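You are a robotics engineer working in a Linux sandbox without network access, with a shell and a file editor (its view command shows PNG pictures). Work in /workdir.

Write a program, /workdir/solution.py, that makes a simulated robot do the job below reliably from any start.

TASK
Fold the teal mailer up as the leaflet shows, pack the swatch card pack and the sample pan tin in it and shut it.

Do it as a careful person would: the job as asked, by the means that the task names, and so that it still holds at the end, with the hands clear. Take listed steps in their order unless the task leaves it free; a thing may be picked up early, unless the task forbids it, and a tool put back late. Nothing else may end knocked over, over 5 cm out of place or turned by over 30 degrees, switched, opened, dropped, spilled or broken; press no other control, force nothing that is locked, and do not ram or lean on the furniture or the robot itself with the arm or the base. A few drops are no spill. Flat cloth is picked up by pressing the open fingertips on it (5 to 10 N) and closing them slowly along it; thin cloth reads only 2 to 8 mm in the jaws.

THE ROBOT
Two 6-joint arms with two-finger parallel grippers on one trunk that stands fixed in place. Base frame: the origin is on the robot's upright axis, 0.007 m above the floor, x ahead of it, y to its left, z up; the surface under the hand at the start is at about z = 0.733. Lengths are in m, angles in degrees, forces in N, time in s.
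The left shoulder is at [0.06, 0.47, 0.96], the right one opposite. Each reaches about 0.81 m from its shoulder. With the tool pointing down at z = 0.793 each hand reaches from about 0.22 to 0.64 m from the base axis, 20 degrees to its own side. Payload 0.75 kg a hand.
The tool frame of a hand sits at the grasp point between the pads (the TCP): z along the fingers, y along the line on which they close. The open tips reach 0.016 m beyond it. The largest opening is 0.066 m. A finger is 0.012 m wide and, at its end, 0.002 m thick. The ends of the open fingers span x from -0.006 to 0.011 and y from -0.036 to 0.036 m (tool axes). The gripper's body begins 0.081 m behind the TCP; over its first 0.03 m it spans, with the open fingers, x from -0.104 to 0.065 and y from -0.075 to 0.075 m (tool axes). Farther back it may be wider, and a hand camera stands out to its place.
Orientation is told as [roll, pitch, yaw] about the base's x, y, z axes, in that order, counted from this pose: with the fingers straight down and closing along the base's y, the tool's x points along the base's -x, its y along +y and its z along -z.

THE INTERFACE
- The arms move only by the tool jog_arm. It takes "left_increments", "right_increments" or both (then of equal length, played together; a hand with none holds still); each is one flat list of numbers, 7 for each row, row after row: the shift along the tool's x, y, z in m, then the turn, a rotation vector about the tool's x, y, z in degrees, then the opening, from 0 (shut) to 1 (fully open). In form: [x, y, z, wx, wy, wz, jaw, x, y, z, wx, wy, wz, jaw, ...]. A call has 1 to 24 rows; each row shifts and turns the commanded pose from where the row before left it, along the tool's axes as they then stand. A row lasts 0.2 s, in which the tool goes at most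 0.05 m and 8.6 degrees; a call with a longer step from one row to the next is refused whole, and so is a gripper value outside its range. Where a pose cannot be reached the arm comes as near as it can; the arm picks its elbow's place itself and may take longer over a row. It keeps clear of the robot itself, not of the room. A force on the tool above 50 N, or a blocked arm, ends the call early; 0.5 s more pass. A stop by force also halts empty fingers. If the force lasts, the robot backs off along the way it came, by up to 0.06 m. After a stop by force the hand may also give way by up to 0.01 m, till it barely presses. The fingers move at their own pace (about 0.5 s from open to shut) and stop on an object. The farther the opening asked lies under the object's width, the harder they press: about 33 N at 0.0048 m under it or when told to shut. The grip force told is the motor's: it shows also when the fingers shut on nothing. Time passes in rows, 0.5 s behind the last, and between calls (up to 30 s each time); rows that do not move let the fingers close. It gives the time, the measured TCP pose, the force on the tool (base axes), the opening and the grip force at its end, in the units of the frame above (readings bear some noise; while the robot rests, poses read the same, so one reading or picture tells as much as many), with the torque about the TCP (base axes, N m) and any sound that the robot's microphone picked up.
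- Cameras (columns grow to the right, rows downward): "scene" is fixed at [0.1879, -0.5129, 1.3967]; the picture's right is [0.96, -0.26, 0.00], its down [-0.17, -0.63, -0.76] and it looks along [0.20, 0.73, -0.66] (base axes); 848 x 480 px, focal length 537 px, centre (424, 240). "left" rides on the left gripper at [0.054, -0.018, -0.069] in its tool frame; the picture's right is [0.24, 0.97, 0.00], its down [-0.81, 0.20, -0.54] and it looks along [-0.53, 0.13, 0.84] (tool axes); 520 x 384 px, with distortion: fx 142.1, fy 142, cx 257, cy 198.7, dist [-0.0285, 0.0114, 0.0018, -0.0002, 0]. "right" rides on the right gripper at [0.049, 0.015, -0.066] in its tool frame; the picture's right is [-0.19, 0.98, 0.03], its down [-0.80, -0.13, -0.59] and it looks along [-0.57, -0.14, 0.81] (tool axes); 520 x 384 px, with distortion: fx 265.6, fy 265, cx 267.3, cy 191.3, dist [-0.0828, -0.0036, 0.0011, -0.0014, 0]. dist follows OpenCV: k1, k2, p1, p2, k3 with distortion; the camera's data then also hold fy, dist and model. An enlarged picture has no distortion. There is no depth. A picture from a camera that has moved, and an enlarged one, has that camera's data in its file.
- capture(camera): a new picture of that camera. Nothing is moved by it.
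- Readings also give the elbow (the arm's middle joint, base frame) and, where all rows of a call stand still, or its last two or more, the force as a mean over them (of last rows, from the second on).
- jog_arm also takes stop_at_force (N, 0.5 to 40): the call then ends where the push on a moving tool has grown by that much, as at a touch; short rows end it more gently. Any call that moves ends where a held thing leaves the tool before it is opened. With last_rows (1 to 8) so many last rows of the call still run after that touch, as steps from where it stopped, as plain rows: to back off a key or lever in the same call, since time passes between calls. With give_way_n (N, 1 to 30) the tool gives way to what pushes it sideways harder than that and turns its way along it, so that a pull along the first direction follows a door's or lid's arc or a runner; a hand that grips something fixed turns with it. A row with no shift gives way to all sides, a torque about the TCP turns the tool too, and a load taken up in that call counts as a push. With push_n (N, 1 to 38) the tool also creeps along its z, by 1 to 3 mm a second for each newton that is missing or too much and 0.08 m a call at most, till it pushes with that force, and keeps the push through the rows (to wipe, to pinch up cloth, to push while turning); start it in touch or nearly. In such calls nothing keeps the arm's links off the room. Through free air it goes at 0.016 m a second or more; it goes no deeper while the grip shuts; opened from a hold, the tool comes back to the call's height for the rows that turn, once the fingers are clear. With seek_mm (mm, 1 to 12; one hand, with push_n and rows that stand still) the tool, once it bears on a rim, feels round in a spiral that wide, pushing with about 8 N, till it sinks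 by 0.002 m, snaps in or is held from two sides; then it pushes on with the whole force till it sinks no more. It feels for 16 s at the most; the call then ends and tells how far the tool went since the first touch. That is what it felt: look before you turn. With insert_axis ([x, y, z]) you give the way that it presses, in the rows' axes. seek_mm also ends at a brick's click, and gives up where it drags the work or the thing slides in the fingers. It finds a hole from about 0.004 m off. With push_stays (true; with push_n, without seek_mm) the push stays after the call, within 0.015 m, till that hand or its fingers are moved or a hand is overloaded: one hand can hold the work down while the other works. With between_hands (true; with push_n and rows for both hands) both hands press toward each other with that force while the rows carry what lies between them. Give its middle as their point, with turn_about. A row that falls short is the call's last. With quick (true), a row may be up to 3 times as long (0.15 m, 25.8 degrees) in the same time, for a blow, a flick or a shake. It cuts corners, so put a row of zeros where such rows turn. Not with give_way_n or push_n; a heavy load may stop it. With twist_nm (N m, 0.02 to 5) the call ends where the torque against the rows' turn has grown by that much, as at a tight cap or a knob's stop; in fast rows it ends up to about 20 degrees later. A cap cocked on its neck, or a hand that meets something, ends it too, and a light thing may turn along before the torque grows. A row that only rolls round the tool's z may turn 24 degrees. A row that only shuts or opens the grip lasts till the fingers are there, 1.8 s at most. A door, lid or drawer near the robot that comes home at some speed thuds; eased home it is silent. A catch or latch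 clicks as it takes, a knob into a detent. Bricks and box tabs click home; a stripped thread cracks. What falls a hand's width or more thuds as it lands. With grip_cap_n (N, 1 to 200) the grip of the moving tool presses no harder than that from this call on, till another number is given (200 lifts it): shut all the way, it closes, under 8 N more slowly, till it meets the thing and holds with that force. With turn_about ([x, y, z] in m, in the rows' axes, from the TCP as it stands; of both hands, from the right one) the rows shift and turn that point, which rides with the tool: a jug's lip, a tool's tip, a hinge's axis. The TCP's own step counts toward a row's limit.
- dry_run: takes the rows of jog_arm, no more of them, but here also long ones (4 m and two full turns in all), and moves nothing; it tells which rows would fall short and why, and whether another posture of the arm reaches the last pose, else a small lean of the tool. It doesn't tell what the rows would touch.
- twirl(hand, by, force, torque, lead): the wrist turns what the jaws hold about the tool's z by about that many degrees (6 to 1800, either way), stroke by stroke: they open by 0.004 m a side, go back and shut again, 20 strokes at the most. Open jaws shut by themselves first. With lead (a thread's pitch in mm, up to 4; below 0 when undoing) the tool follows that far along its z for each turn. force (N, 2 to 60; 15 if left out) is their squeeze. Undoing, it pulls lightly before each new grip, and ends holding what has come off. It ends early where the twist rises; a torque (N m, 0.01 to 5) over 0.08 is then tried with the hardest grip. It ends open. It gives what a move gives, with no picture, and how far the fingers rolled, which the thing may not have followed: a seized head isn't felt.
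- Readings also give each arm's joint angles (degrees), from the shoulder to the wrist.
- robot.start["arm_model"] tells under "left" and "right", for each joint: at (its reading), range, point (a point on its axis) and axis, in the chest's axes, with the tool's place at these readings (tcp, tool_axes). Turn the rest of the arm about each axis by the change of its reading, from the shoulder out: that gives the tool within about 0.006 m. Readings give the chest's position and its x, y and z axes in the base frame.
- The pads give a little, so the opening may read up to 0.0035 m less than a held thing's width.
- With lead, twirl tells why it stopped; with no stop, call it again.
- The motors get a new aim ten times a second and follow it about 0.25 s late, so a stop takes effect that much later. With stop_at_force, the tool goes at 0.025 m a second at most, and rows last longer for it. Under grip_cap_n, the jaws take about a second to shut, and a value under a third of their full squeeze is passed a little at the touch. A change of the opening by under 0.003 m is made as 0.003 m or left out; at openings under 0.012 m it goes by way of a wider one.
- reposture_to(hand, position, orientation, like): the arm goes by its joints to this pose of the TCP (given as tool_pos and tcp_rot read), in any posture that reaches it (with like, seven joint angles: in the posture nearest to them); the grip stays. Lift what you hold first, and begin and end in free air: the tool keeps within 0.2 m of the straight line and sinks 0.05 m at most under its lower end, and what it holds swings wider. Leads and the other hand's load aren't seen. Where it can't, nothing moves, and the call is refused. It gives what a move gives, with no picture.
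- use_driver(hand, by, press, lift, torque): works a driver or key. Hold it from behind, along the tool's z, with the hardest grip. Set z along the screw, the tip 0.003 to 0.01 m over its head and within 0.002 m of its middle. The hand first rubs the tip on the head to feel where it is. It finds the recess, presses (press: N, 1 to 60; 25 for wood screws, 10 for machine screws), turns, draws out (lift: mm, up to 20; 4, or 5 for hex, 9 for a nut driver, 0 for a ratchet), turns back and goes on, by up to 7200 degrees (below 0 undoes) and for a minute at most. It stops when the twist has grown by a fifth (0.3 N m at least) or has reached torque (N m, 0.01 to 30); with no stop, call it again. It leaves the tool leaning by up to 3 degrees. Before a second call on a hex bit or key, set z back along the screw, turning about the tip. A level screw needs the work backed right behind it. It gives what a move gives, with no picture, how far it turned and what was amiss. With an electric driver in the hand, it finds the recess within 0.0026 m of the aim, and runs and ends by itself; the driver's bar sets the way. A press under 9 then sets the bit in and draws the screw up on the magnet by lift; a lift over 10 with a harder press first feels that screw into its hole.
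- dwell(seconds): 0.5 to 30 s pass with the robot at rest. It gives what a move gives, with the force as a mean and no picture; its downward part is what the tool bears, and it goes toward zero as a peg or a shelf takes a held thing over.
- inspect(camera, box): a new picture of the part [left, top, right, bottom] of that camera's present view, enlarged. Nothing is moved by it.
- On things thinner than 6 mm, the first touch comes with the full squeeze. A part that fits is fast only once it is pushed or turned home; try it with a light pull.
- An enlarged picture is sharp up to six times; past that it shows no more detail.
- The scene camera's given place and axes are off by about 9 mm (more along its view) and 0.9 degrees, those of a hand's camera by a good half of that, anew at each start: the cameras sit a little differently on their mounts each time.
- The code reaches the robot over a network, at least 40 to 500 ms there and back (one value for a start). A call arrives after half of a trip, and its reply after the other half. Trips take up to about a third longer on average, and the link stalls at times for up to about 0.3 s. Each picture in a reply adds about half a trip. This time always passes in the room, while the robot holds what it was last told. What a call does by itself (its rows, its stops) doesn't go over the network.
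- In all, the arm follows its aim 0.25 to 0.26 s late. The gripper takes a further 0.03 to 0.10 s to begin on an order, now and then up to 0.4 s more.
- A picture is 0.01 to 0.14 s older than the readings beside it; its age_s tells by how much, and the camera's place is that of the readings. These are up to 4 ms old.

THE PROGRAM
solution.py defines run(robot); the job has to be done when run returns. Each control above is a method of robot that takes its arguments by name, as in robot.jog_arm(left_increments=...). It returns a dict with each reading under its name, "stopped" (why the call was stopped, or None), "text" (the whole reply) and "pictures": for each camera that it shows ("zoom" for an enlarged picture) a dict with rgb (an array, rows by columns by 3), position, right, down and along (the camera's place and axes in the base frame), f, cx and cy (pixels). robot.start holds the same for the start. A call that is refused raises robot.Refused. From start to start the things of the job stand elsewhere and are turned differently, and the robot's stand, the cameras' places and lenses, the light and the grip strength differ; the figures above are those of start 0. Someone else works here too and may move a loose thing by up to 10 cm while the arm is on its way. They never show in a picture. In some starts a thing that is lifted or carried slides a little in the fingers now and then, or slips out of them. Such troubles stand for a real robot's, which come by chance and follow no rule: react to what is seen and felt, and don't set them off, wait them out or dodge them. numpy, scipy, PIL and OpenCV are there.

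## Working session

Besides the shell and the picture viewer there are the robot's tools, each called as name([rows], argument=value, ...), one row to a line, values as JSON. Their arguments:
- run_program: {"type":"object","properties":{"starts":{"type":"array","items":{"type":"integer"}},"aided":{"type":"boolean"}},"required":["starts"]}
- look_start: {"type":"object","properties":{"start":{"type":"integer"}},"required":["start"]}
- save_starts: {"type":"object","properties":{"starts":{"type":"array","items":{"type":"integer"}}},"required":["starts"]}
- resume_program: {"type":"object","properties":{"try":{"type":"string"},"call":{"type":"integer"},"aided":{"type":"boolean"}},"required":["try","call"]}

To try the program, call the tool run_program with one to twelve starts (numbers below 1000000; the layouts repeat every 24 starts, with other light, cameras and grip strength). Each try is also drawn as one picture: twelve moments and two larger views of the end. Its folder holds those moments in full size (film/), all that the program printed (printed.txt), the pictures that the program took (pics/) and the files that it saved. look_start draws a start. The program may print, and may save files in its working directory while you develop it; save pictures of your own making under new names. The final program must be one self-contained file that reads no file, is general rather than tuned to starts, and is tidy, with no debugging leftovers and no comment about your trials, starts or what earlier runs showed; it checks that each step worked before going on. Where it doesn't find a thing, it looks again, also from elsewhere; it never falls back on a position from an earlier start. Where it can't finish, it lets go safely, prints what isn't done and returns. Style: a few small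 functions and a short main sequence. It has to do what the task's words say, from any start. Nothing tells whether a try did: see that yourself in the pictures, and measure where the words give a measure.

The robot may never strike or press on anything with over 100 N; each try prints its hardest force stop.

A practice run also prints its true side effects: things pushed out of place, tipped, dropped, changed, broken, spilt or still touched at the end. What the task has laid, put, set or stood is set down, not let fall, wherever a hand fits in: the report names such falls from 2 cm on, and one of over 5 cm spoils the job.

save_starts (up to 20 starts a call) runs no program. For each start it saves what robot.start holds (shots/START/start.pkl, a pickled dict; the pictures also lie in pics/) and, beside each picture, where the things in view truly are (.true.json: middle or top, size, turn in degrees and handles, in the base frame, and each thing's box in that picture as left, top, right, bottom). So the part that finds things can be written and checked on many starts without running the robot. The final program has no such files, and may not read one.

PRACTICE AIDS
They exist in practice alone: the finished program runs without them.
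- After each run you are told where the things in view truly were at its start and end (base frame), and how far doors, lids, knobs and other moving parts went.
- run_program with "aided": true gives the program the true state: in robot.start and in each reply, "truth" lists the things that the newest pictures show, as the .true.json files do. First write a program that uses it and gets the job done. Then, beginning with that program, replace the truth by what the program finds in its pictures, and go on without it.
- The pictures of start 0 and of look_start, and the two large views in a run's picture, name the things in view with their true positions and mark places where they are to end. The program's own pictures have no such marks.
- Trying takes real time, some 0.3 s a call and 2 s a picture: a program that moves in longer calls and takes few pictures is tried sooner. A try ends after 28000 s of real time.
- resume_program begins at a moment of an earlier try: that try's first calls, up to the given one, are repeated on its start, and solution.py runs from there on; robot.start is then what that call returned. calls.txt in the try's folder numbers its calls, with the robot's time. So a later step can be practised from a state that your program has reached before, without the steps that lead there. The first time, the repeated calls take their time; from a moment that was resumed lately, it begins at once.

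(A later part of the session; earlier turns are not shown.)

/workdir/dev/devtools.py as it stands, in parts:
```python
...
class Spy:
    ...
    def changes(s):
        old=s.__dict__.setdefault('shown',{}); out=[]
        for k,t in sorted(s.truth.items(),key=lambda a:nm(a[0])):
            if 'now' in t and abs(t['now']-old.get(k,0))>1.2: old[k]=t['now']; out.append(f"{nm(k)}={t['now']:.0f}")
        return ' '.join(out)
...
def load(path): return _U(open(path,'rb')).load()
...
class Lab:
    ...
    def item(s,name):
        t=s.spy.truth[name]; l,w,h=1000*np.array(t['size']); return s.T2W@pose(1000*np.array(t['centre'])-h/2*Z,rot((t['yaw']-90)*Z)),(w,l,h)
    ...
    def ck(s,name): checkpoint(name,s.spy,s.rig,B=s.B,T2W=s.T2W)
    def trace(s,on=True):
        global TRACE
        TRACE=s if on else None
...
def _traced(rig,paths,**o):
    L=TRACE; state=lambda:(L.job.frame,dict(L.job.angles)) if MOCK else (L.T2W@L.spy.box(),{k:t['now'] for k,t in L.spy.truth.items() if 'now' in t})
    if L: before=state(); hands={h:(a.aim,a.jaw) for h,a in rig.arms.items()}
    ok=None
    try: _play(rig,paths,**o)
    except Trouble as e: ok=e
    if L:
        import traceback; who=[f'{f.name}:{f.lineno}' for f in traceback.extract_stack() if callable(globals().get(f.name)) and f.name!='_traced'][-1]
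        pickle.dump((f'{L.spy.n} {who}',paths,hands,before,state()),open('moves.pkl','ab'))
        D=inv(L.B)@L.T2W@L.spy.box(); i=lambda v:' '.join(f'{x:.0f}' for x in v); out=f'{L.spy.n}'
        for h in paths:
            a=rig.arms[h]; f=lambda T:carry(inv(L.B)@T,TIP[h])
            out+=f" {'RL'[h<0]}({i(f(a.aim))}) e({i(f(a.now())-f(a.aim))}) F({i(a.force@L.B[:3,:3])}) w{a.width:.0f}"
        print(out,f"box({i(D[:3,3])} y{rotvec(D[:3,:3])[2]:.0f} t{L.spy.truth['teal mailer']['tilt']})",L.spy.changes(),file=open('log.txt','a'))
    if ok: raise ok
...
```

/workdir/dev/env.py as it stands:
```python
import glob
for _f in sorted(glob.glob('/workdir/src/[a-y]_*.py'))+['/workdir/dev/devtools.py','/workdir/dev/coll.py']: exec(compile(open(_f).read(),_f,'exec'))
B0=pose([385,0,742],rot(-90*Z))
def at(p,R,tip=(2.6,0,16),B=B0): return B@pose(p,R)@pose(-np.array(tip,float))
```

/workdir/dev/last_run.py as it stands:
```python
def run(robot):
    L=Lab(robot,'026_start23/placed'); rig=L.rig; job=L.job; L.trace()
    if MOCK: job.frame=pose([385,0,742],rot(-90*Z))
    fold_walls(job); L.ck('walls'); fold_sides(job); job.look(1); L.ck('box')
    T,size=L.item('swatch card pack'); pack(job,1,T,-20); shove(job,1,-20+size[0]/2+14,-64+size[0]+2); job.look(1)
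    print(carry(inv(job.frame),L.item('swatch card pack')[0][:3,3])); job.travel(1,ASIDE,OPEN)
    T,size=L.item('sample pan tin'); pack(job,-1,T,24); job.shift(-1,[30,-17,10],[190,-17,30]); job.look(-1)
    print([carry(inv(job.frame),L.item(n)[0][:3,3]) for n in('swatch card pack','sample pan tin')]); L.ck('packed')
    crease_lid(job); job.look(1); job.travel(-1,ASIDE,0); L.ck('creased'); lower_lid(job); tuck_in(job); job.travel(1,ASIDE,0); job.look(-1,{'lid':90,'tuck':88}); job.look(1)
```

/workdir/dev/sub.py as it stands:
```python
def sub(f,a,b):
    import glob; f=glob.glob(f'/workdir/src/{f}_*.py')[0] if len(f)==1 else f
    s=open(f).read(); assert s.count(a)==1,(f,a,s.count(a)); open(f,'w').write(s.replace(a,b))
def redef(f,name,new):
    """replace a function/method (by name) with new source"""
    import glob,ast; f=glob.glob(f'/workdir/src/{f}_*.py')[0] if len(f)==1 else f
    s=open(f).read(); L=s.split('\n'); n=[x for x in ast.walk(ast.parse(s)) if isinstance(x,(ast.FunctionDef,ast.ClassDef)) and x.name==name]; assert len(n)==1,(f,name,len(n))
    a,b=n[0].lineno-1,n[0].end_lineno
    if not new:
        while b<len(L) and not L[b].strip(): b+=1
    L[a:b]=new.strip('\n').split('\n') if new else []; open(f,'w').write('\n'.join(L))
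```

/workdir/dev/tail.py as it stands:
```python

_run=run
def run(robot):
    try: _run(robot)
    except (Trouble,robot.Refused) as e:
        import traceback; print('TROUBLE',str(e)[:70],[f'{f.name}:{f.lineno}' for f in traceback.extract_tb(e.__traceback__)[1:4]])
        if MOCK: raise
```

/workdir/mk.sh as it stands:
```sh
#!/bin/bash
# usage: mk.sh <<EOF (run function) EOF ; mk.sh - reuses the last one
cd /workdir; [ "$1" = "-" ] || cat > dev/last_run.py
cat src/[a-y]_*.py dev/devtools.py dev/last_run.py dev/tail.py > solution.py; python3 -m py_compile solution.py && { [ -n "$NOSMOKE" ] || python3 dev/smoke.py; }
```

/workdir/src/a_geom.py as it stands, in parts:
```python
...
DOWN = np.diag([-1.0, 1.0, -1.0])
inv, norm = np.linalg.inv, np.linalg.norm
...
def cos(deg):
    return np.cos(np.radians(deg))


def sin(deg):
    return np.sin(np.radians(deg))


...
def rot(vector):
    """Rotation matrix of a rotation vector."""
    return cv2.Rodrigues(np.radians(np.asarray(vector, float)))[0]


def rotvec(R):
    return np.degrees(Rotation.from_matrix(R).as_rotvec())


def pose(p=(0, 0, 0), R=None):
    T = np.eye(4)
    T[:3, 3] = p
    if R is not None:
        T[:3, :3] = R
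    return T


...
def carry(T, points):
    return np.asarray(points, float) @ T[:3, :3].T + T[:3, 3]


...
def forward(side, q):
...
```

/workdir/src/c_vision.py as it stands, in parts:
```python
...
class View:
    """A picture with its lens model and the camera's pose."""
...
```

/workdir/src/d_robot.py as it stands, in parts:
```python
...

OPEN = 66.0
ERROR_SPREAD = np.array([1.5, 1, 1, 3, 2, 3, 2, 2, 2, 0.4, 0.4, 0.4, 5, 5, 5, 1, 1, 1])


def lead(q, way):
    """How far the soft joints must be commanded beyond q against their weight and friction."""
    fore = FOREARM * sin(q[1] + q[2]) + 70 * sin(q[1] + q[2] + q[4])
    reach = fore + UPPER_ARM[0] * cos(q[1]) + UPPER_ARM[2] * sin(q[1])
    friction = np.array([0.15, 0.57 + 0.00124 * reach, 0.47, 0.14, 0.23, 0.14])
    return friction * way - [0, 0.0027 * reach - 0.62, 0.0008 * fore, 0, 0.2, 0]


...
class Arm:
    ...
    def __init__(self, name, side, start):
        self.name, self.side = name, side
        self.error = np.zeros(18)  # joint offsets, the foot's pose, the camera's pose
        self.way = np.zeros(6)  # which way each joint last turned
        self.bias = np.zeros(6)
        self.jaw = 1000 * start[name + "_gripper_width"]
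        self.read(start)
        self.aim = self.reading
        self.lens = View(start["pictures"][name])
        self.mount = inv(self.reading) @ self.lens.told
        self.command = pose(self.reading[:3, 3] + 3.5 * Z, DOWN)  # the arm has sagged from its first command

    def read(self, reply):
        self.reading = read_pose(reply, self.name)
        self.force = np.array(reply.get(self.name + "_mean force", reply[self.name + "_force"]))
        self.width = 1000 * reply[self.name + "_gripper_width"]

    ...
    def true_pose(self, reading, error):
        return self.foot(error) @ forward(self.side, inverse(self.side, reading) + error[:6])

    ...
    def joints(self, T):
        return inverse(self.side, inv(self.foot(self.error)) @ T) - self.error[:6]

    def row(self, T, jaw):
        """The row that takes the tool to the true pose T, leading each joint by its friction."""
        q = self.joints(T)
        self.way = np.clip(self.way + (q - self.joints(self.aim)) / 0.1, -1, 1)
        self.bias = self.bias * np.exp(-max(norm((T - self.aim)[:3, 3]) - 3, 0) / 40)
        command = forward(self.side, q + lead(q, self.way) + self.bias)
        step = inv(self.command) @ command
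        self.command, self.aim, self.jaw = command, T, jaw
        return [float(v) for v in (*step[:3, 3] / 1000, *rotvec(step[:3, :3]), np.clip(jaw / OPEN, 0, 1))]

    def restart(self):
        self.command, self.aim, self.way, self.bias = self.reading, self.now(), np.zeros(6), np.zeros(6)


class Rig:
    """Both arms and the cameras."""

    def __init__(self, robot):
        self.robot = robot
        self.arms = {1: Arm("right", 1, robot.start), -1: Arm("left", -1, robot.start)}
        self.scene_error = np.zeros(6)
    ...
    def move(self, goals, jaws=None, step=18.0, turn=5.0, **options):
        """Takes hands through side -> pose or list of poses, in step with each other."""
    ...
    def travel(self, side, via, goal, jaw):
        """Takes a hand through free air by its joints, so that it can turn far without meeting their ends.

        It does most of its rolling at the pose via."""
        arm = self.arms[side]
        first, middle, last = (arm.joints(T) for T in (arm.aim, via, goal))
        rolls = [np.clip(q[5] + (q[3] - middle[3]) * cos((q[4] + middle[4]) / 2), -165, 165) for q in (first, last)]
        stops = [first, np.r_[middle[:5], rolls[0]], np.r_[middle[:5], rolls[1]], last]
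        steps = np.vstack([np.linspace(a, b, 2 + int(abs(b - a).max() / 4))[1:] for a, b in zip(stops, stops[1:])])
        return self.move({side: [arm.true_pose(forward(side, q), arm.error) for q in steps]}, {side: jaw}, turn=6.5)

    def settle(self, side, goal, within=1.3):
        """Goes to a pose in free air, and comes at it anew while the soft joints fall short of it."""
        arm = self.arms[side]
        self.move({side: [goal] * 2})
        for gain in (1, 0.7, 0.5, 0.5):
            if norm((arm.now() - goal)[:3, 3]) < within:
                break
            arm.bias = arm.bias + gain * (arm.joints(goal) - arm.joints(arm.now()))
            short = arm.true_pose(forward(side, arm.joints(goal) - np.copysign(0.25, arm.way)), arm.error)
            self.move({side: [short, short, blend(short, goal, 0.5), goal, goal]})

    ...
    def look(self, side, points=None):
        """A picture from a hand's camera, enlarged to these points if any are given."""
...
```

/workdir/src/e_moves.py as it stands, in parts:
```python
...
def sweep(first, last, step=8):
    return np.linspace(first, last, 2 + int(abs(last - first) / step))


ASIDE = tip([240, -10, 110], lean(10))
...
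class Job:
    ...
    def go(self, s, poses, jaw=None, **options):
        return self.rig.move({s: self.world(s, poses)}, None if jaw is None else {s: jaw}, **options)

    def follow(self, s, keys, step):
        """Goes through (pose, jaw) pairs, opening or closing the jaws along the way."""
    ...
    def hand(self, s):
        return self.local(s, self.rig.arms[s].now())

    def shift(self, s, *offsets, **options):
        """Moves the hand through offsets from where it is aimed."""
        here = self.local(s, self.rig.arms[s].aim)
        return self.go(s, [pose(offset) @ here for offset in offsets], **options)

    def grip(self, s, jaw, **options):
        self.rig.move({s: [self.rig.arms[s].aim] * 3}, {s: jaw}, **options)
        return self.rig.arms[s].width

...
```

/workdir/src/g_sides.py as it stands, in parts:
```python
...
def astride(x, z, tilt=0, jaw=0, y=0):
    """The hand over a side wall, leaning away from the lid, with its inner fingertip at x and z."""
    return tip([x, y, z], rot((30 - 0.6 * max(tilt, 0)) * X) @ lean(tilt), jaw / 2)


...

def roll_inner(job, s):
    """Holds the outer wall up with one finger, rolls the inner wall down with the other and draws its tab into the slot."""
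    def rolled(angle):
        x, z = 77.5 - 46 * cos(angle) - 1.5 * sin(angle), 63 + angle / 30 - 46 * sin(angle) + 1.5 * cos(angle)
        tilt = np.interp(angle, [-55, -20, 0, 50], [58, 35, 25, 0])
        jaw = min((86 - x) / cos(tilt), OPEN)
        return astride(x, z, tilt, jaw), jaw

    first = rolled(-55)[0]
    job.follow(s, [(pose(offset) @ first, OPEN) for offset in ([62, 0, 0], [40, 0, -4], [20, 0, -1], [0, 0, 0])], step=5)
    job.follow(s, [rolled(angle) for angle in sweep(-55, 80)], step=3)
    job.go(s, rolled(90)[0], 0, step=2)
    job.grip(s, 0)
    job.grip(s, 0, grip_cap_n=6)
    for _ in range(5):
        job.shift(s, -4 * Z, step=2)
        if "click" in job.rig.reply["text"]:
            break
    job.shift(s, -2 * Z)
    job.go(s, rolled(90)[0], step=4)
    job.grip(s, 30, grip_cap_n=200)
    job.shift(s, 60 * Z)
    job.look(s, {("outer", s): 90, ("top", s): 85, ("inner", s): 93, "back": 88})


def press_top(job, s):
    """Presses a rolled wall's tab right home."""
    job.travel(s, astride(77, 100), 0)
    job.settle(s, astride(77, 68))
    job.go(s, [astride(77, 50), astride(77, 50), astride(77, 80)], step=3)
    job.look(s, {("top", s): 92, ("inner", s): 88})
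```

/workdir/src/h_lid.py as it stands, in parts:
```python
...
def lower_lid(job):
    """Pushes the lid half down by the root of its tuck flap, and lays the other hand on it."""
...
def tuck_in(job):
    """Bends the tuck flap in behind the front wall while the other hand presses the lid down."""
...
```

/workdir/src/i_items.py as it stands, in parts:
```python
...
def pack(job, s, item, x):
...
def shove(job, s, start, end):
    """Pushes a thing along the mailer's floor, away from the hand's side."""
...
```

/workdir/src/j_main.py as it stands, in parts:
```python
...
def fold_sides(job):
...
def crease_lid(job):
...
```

```bash
cd /workdir && python3 - <<'E'
exec(open('dev/sub.py').read())
sub('d','''        self.bias = np.zeros(6)
''','')
sub('d','''        self.bias = self.bias * np.exp(-max(norm((T - self.aim)[:3, 3]) - 3, 0) / 40)
''','')
sub('d','lead(q, self.way) + self.bias)','lead(q, self.way))')
sub('d','''pose(self.reading[:3, 3] + 3.5 * Z, DOWN)  # the arm has sagged from its first command''','''pose(self.reading[:3, 3] + SAG, DOWN)''')
sub('d','''OPEN = 66.0
''','''OPEN = 66.0
SAG = 3.3 * Z  # of an arm that was told to stay where it is
''')
redef('d','restart','''
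    def restart(self):
        self.command, self.aim, self.way = pose(SAG) @ self.reading, self.now(), np.zeros(6)

    def trim(self, gain):
        """Takes up a part of what the hand, in free air, is off its aim."""
        now = self.now()
        turn = rot(gain * rotvec(now[:3, :3] @ self.aim[:3, :3].T))
        self.command = pose((self.command + gain * (now - self.aim))[:3, 3], turn @ self.command[:3, :3])
''')
sub('d','''            arm.bias = arm.bias + gain * (arm.joints(goal) - arm.joints(arm.now()))
''','''            arm.trim(gain)
''')
sub('d','for gain in (1, 0.7, 0.5, 0.5):','for gain in (0.8, 0.6, 0.5, 0.4):')
sub('d','''        return self.move({side: [arm.true_pose(forward(side, q), arm.error) for q in steps]}, {side: jaw}, turn=6.5)
''','''        self.move({side: [arm.true_pose(forward(side, q), arm.error) for q in steps] + [goal]}, {side: jaw}, turn=6.5)
        arm.trim(0.6)
''')
redef('g','roll_inner','''
def roll_inner(job, s):
    """Holds the outer wall up with one finger and rolls the inner wall down with the other, till its tab meets the base."""
    def rolled(angle):
        x, z = 77.5 - 46 * cos(angle) - 1.5 * sin(angle), 61.5 - 46 * sin(angle) + 1.5 * cos(angle)
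        tilt = np.interp(angle, [-55, -20, 0, 50], [58, 35, 25, 0])
        jaw = min((86 - x) / cos(tilt), OPEN)
        return astride(x, z, tilt, jaw, -tilt / 6), jaw

    first = rolled(-55)[0]
    job.follow(s, [(pose(offset) @ first, OPEN) for offset in ([62, 0, 0], [40, 0, -4], [20, 0, -1], [0, 0, 0])], step=5)
    job.follow(s, [rolled(angle) for angle in sweep(-55, 76)], step=3)
    job.go(s, [astride(79, 17)] * 3, 0, step=2)


def latch_inner(job, s):
    """Pinches a rolled wall shut at its foot and draws its tab down into the slot."""
    for _ in range(4):
        job.go(s, astride(78, 11), 24, step=2)
        job.go(s, [astride(79, 11), astride(79, 11)])
        job.go(s, [astride(80, 11)] * 4, 0)
        if job.grip(s, 0) < 10.5:
            break
    job.grip(s, 0, grip_cap_n=6)
    height = job.hand(s)[2, 3]
    for _ in range(6):
        job.shift(s, -4 * Z, step=2)
        if "click" in job.rig.reply["text"] or job.hand(s)[2, 3] < height - 4:
            break
    job.go(s, astride(80, 11), step=4)
    job.grip(s, 30, grip_cap_n=200)
    job.shift(s, 70 * Z)
    job.look(s, {("outer", s): 90, ("top", s): 85, ("inner", s): 93, "back": 88})
''')
sub('j','''        roll_inner(job, s)
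''','''        roll_inner(job, s)
        latch_inner(job, s)
''')
sub('dev/devtools.py','''L.spy.changes(),file''','''L.spy.changes(),*re.findall('heard: \\w+',rig.reply['text']),file''')
E
./mk.sh <<'E'
def run(robot):
    L=Lab(robot,'053_start23/walls'); rig=L.rig; job=L.job; L.trace()
    fold_sides(job); job.look(1); L.ck('box')
    T,size=L.item('swatch card pack'); pack(job,1,T,-20); shove(job,1,-20+size[0]/2+14,-64+size[0]+2); job.look(1)
    job.travel(1,ASIDE,OPEN)
    T,size=L.item('sample pan tin'); pack(job,-1,T,24); job.shift(-1,[30,-17,10],[190,-17,30]); job.look(-1)
    print([carry(inv(job.frame),L.item(n)[0][:3,3]) for n in('swatch card pack','sample pan tin')]); L.ck('packed')
    crease_lid(job); job.look(1); job.travel(-1,ASIDE,0); L.ck('creased'); lower_lid(job); tuck_in(job); job.travel(1,ASIDE,0); job.look(-1,{'lid':90,'tuck':88}); job.look(1)
E
```

```text
smoke ok 263 []solution.py:1079: SyntaxWarning: invalid escape sequence '\w'
  print(out,f"box({i(D[:3,3])} y{rotvec(D[:3,:3])[2]:.0f} t{L.spy.truth['teal mailer']['tilt']})",L.spy.changes(),*re.findall('heard: \w+',rig.reply['text']),file=open('log.txt','a'))
<string>:1079: SyntaxWarning: invalid escape sequence '\w'
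```

resume_program(try="053_start23", call=185, aided=true)

```text
start 23: the program ran to its end; ended at 1764 s after 332 calls; force stops 0; side effects: none; picture: runs/054_start23/film.png
truly, at the start (base frame, m): teal mailer middle [0.37, 0.098, 0.749], turned -97.0 degrees; swatch card pack middle [0.332, -0.267, 0.756], turned 110.0 degrees; teal mailer inside top [0.374, 0.097, 0.751], turned -97.0 degrees; sample pan tin middle [0.589, 0.262, 0.758], turned -125.0 degrees; teal mailer right inner wall middle [0.349, -0.077, 0.749], turned to -0.0 degrees (shut 90.0, open 0.0); teal mailer right wall top middle [0.353, -0.046, 0.749], turned to -0.0 degrees (shut 90.0, open 0.0); teal mailer right outer wall middle [0.357, -0.014, 0.749], turned to -0.0 degrees (shut 90.0, open 0.0); teal mailer right front ear middle [0.279, 0.005, 0.749], turned to -0.0 degrees (shut 90.0, open 0.0); teal mailer right back ear middle [0.436, -0.013, 0.749], turned to 0.0 degrees (shut 90.0, open 0.0); teal mailer right lid wing middle [0.518, -0.013, 0.749], turned to 0.0 degrees (shut 90.0, open 0.0); teal mailer left front ear middle [0.303, 0.209, 0.749], turned to -0.0 degrees (shut 90.0, open 0.0); teal mailer front wall middle [0.29, 0.107, 0.749], turned to -0.0 degrees (shut 90.0, open 0.0); teal mailer back wall middle [0.45, 0.088, 0.749], turned to -0.0 degrees (shut 90.0, open 0.0); teal mailer left outer wall middle [0.383, 0.21, 0.749], turned to -0.0 degrees (shut 90.0, open 0.0); teal mailer left wall top middle [0.387, 0.242, 0.749], turned to -0.0 degrees (shut 90.0, open 0.0); teal mailer left inner wall middle [0.391, 0.273, 0.749], turned to -0.0 degrees (shut 90.0, open 0.0)
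truly, at the end (base frame, m): teal mailer middle [0.406, 0.022, 0.749], turned -93.0 degrees; teal mailer inside top [0.41, 0.022, 0.751], turned -93.0 degrees; teal mailer right wall top middle [0.402, -0.058, 0.807], turned to 93.9 degrees (shut 90.0, open 0.0); teal mailer left wall top middle [0.41, 0.102, 0.807], turned to 93.7 degrees (shut 90.0, open 0.0); teal mailer right outer wall middle [0.402, -0.062, 0.779], turned to 89.5 degrees (shut 90.0, open 0.0); teal mailer right front ear middle [0.373, -0.057, 0.777], turned to 89.4 degrees (shut 90.0, open 0.0); teal mailer right lid wing middle [0.404, -0.051, 0.784], turned to 88.9 degrees (shut 90.0, open 0.0); teal mailer left front ear middle [0.38, 0.103, 0.777], turned to 89.4 degrees (shut 90.0, open 0.0); teal mailer right inner wall middle [0.403, -0.055, 0.779], turned to 85.4 degrees (shut 90.0, open 0.0); teal mailer left lid wing middle [0.411, 0.094, 0.784], turned to 88.9 degrees (shut 90.0, open 0.0); teal mailer left outer wall middle [0.41, 0.105, 0.779], turned to 89.5 degrees (shut 90.0, open 0.0); teal mailer left inner wall middle [0.41, 0.098, 0.779], turned to 85.6 degrees (shut 90.0, open 0.0); teal mailer right back ear middle [0.431, -0.06, 0.777], turned to 89.5 degrees (shut 90.0, open 0.0); teal mailer left back ear middle [0.438, 0.1, 0.777], turned to 89.5 degrees (shut 90.0, open 0.0); teal mailer lid middle [0.406, 0.022, 0.805], turned to 91.5 degrees (shut 90.0, open 0.0); teal mailer front wall middle [0.354, 0.024, 0.778], turned to 89.3 degrees (shut 90.0, open 0.0)
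truly, parts that move: teal mailer right inner wall turns from 90 (shut) to 0 (open) degrees: -0 at the start, -0.1 to 109.3 on the way, 85.4 at the end; teal mailer right wall top turns from 90 (shut) to 0 (open) degrees: -0 at the start, -0.3 to 94 on the way, 93.9 at the end; teal mailer right outer wall turns from 90 (shut) to 0 (open) degrees: -0 at the start, -0 to 90.4 on the way, 89.5 at the end; teal mailer right front ear turns from 90 (shut) to 0 (open) degrees: -0 at the start, -22.2 to 139.8 on the way, 89.4 at the end; teal mailer right back ear turns from 90 (shut) to 0 (open) degrees: 0 at the start, -21.7 to 140.8 on the way, 89.5 at the end; teal mailer right lid wing turns from 90 (shut) to 0 (open) degrees: 0 at the start, 0 to 150.1 on the way, 88.9 at the end; teal mailer left front ear turns from 90 (shut) to 0 (open) degrees: -0 at the start, -23.4 to 151.5 on the way, 89.4 at the end; teal mailer front wall turns from 90 (shut) to 0 (open) degrees: -0 at the start, -0.1 to 144.8 on the way, 89.3 at the end
solution.py:1079: SyntaxWarning: invalid escape sequence '\w'
  print(out,f"box({i(D[:3,3])} y{rotvec(D[:3,:3])[2]:.0f} t{L.spy.truth['teal mailer']['tilt']})",L.spy.changes(),*re.findall('heard: \w+',rig.reply['text']),file=open('log.txt','a'))
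  !! 265 heard: click
  !! 337 heard: click
CHECKPOINT box call 360 t 1222.3
[array([-37.2,   4.7,   3.5]), array([21.8,  4.8,  4. ])]
CHECKPOINT packed call 412 t 1380.2
CHECKPOINT creased call 488 t 1659.0
```

```bash
cd /workdir && ./lg | grep -E "top=|inn=|\(-?(78|79|80) 0 |heard|lid=|win=|tuck=" | cut -c1-120
```

```text
188 R(22 -66 86) e(0 1 -2) F(6 -4 3) w56 box(0 0 1 y0 t0) Lbe=-10 Lfe=-11 Ltop=1 Rbe=84 Rfe=83 back=72 front=75
237 L(-149 -27 43) e(-10 2 1) F(-16 -9 4) w66 box(1 1 1 y0 t0) Linn=27 Ltop=12
239 L(-173 -27 50) e(2 2 0) F(4 7 -3) w66 box(1 1 0 y0 t0) Linn=18 Ltop=0
244 L(-54 0 89) e(-2 0 0) F(-9 -8 2) w0 box(1 1 0 y0 t0) Lbe=90 Linn=35 Lout=90 Ltop=14
246 L(-145 0 42) e(0 -2 0) F(-3 -6 4) w0 box(1 1 0 y0 t0) Lbe=86 Linn=18 Lout=51 Ltop=1
248 L(-68 0 53) e(1 3 7) F(-5 -6 7) w0 box(1 1 0 y0 t0) Lbe=94 Lfe=98 Linn=27 Ltop=85
250 L(-145 0 50) e(0 0 0) F(1 2 2) w0 box(1 2 0 y0 t0) Lbe=86 Lfe=91 Linn=18 Lout=46 Ltop=52
254 L(-75 0 17) e(2 4 12) F(-3 -5 20) w21 box(1 2 0 y0 t0) Lbe=90 Linn=65 Lout=90 Ltop=95
255 L(-79 0 17) e(2 4 10) F(4 3 3) w14 box(1 2 0 y0 t0) Linn=98 Ltop=73
256 L(-78 0 11) e(3 3 6) F(-8 -4 6) w24 box(1 2 0 y0 t0) Lfe=89 Linn=83 Lout=89 Ltop=82 back=85
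257 L(-79 0 11) e(4 3 6) F(6 4 3) w24 box(1 2 0 y0 t0) 
258 L(-80 0 11) e(0 3 6) F(2 2 0) w8 box(1 2 0 y0 t0) Linn=109 Ltop=72
259 L(-80 0 11) e(0 3 6) F(3 3 0) w8 box(1 2 1 y0 t0) 
260 L(-80 0 11) e(0 3 6) F(5 5 0) w9 box(1 2 1 y0 t0) 
261 L(-80 0 7) e(0 3 10) F(-8 -7 17) w9 box(1 2 0 y0 t0) 
262 L(-80 0 3) e(0 3 14) F(-14 -13 24) w9 box(1 2 0 y0 t0) Lout=90
263 L(-80 0 -1) e(1 4 18) F(-19 -16 27) w9 box(1 2 0 y0 t0) 
264 L(-80 0 -5) e(1 6 20) F(-22 -16 29) w10 box(1 2 0 y0 t0) Linn=101 Ltop=79 front=87
265 L(-80 0 -9) e(1 8 15) F(-13 -10 21) w9 box(1 2 0 y0 t0) Linn=98 Ltop=82 back=88 heard: click
266 L(-80 0 11) e(-2 3 -3) F(8 8 -9) w9 box(-2 0 2 y1 t1) front=89
267 L(-80 0 11) e(-2 3 -3) F(0 0 0) w30 box(-2 0 2 y1 t2) 
268 L(-80 0 81) e(0 2 2) F(-2 0 -4) w30 box(-2 0 2 y1 t2) 
276 L(-77 0 80) e(1 -1 0) F(-1 0 -4) w0 box(0 0 1 y0 t0) Linn=85 Ltop=94 front=88
307 R(149 -27 43) e(12 3 -2) F(15 -5 1) w66 box(-1 1 1 y1 t0) Rinn=21 Rtop=13
309 R(173 -27 50) e(1 0 0) F(-5 7 -3) w66 box(-1 1 1 y1 t0) Rinn=11 Rtop=-0
314 R(54 0 89) e(0 3 5) F(5 -5 4) w0 box(-1 2 0 y1 t0) Rbe=89 Rfe=89 Rinn=38 Rout=89 Rtop=10
316 R(145 0 42) e(0 2 1) F(4 -5 3) w0 box(-1 2 1 y1 t0) Rbe=85 Rfe=86 Rinn=22 Rout=50 Rtop=1
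318 R(68 0 53) e(-1 4 9) F(6 -5 8) w0 box(-1 2 0 y1 t0) Rinn=34 Rout=90 Rtop=75
320 R(145 0 50) e(1 0 0) F(-2 1 3) w0 box(-1 2 1 y1 t0) Rbe=84 Rfe=85 Rinn=22 Rout=46 Rtop=45
324 R(75 0 17) e(-3 3 10) F(-5 2 7) w20 box(-1 2 0 y1 t0) Rinn=71 Rout=90 Rtop=91
325 R(79 0 17) e(-5 3 11) F(-9 4 1) w17 box(-1 2 0 y1 t0) Rinn=84 Rtop=82
326 R(78 0 11) e(-4 3 8) F(6 -4 7) w24 box(-1 2 0 y1 t0) Rinn=75 Rout=89 Rtop=89
327 R(79 0 11) e(-5 3 7) F(-11 6 1) w25 box(-1 2 0 y1 t0) 
328 R(80 0 11) e(0 3 7) F(-5 2 -1) w9 box(0 2 0 y1 t0) Rinn=109 Rtop=71
329 R(80 0 11) e(0 3 7) F(-6 2 2) w8 box(0 2 1 y1 t0) 
330 R(80 0 11) e(0 3 7) F(-6 2 2) w9 box(0 2 1 y1 t0) 
331 R(80 0 7) e(0 3 11) F(7 -6 16) w9 box(0 2 0 y1 t0) 
332 R(80 0 3) e(-1 3 15) F(11 -10 21) w9 box(0 2 0 y1 t0) 
333 R(80 0 -1) e(-1 4 19) F(21 -17 26) w9 box(0 2 0 y1 t0) Rbe=90 Rfe=90 Rout=90
334 R(80 0 -5) e(-2 5 22) F(23 -18 28) w10 box(0 2 0 y1 t0) Rinn=102 Rtop=77
335 R(80 0 -9) e(-1 6 25) F(26 -19 32) w10 box(0 2 0 y1 t0) 
336 R(80 0 -13) e(-2 8 28) F(25 -18 32) w11 box(0 2 0 y1 t0) 
337 R(80 0 11) e(3 2 -4) F(-12 8 -11) w9 box(3 0 1 y-1 t1) Rinn=100 Rtop=80 front=90 heard: click
338 R(80 0 11) e(2 2 2) F(-9 5 -6) w30 box(3 -1 2 y-1 t1) 
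339 R(80 0 81) e(0 3 2) F(2 0 -5) w30 box(3 -1 2 y-1 t1) 
347 R(77 0 80) e(0 0 0) F(0 1 -5) w0 box(0 0 1 y0 t0) Rinn=85 Rtop=94
433 R(42 25 143) e(0 1 4) F(7 -5 8) w2 box(1 0 0 y0 t0) tuck=114
435 R(42 26 172) e(0 1 2) F(1 -2 -1) w2 box(1 0 0 y0 t0) lid=-1 tuck=65
445 R(39 32 115) e(2 0 -2) F(7 -5 2) w0 box(-1 1 1 y1 t0) Rwin=150 lid=-3
447 R(137 46 115) e(-1 -1 -1) F(3 -7 4) w0 box(-1 1 1 y1 t0) Rwin=90 back=90
449 R(160 -35 205) e(0 -1 1) F(-1 1 -4) w66 box(-1 1 1 y1 t0) lid=-1
471 L(-39 31 115) e(-3 1 -2) F(-7 -7 4) w0 box(1 3 1 y-1 t0) Lwin=150
473 L(-137 45 115) e(0 0 1) F(0 -7 4) w0 box(1 3 1 y-1 t0) Lwin=88
483 R(240 -10 110) e(2 -2 0) F(-3 4 -2) w66 box(1 2 0 y0 t0) Rwin=88
494 R(3 -45 103) e(-1 2 3) F(-3 1 5) w0 box(-1 0 0 y0 t0) back=91 lid=58 tuck=78
499 R(3 -57 123) e(0 1 -1) F(-8 4 -4) w0 box(-1 0 0 y0 t0) tuck=68
501 R(3 -35 78) e(-4 -6 -2) F(8 -7 3) w0 box(-2 3 0 y-1 t0) tuck=114
502 R(3 -37 72) e(-3 -4 -1) F(-2 -3 3) w0 L(-3 -10 92) e(1 2 3) F(4 7 2) w0 box(-2 4 0 y-1 t0) lid=63
503 R(3 -39 68) e(-3 -4 -2) F(-3 -2 3) w0 L(-3 -13 86) e(1 3 4) F(3 6 4) w0 box(-2 4 0 y-1 t0) lid=67
504 R(3 -41 67) e(-3 -4 -3) F(3 -3 3) w0 L(-3 -15 80) e(1 3 4) F(4 6 4) w0 box(-2 4 0 y-1 t0) lid=71 tuck=109
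505 R(43 -81 127) e(0 0 -1) F(-8 2 -4) w0 box(-2 4 1 y-1 t0) tuck=103
506 L(-3 -18 56) e(1 1 4) F(1 3 7) w0 box(-2 4 0 y-1 t0) lid=92 tuck=88
```

View /workdir/runs/054_start23/film.png

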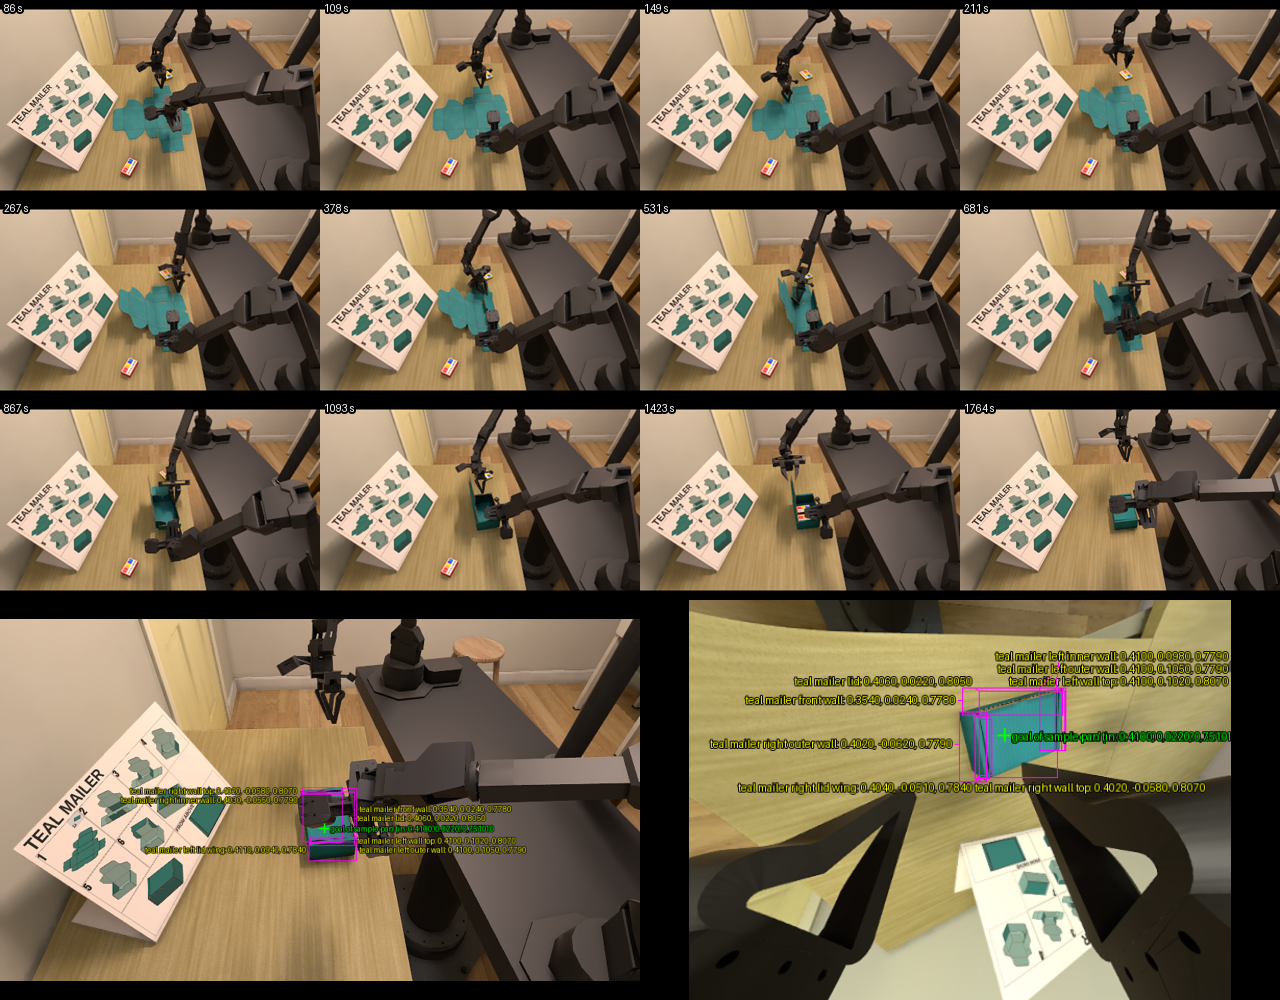

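```bash
cd /workdir && sed -i "s/re.findall('heard/re.findall(r'heard/" dev/devtools.py && cat > dev/looks.py <<'E'
exec(open('/workdir/dev/env.py').read())
def looks(run):
    f=open(glob.glob(f'/workdir/runs/{run}*/looks.pkl')[0],'rb'); out=[]
    while True:
        try: out.append(pickle.load(f))
        except EOFError: return out
def mkview(lens,T,side):
    v=View(lens); v.pose,v.side=T,side; return v
def sheet(ims,cols,w,path='/workdir/view/a.png'):
    h=w*3//4; out=[]
    for im in ims:
        k=min(w/im.shape[1],h/im.shape[0]); im=cv2.resize(im,None,fx=k,fy=k,interpolation=cv2.INTER_AREA); c=np.zeros((h,w,3),np.uint8); c[:im.shape[0],:im.shape[1]]=im[:h,:w]; out.append(c)
    out+=[0*c]*(-len(out)%cols); cv2.imwrite(path,np.vstack([np.hstack(out[i:i+cols]) for i in range(0,len(out),cols)])[...,::-1])
E
python3 - <<'E'
exec(open('dev/looks.py').read())
A=looks('053')[:7]+looks('054'); print(len(A)); l=A[3]['views'][0][0]; print({k:(v.shape if k=='rgb' else v) for k,v in l.items()})
sheet([A[i]['views'][0][0]['rgb'] for i in (2,4,6,9,11,14,16,18,21,23,25,26)],4,460)
E
```

```text
27
{'position': array([ 0.3, -0.2,  1. ]), 'right': array([0.4, 0.8, 0.4]), 'down': array([ 0.8, -0.5,  0.4]), 'along': array([ 0.5,  0.2, -0.8]), 'f': 298.8, 'cx': 241.7, 'cy': 258.1, 'age_s': 0.013, 'rgb': (385, 520, 3)}
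```

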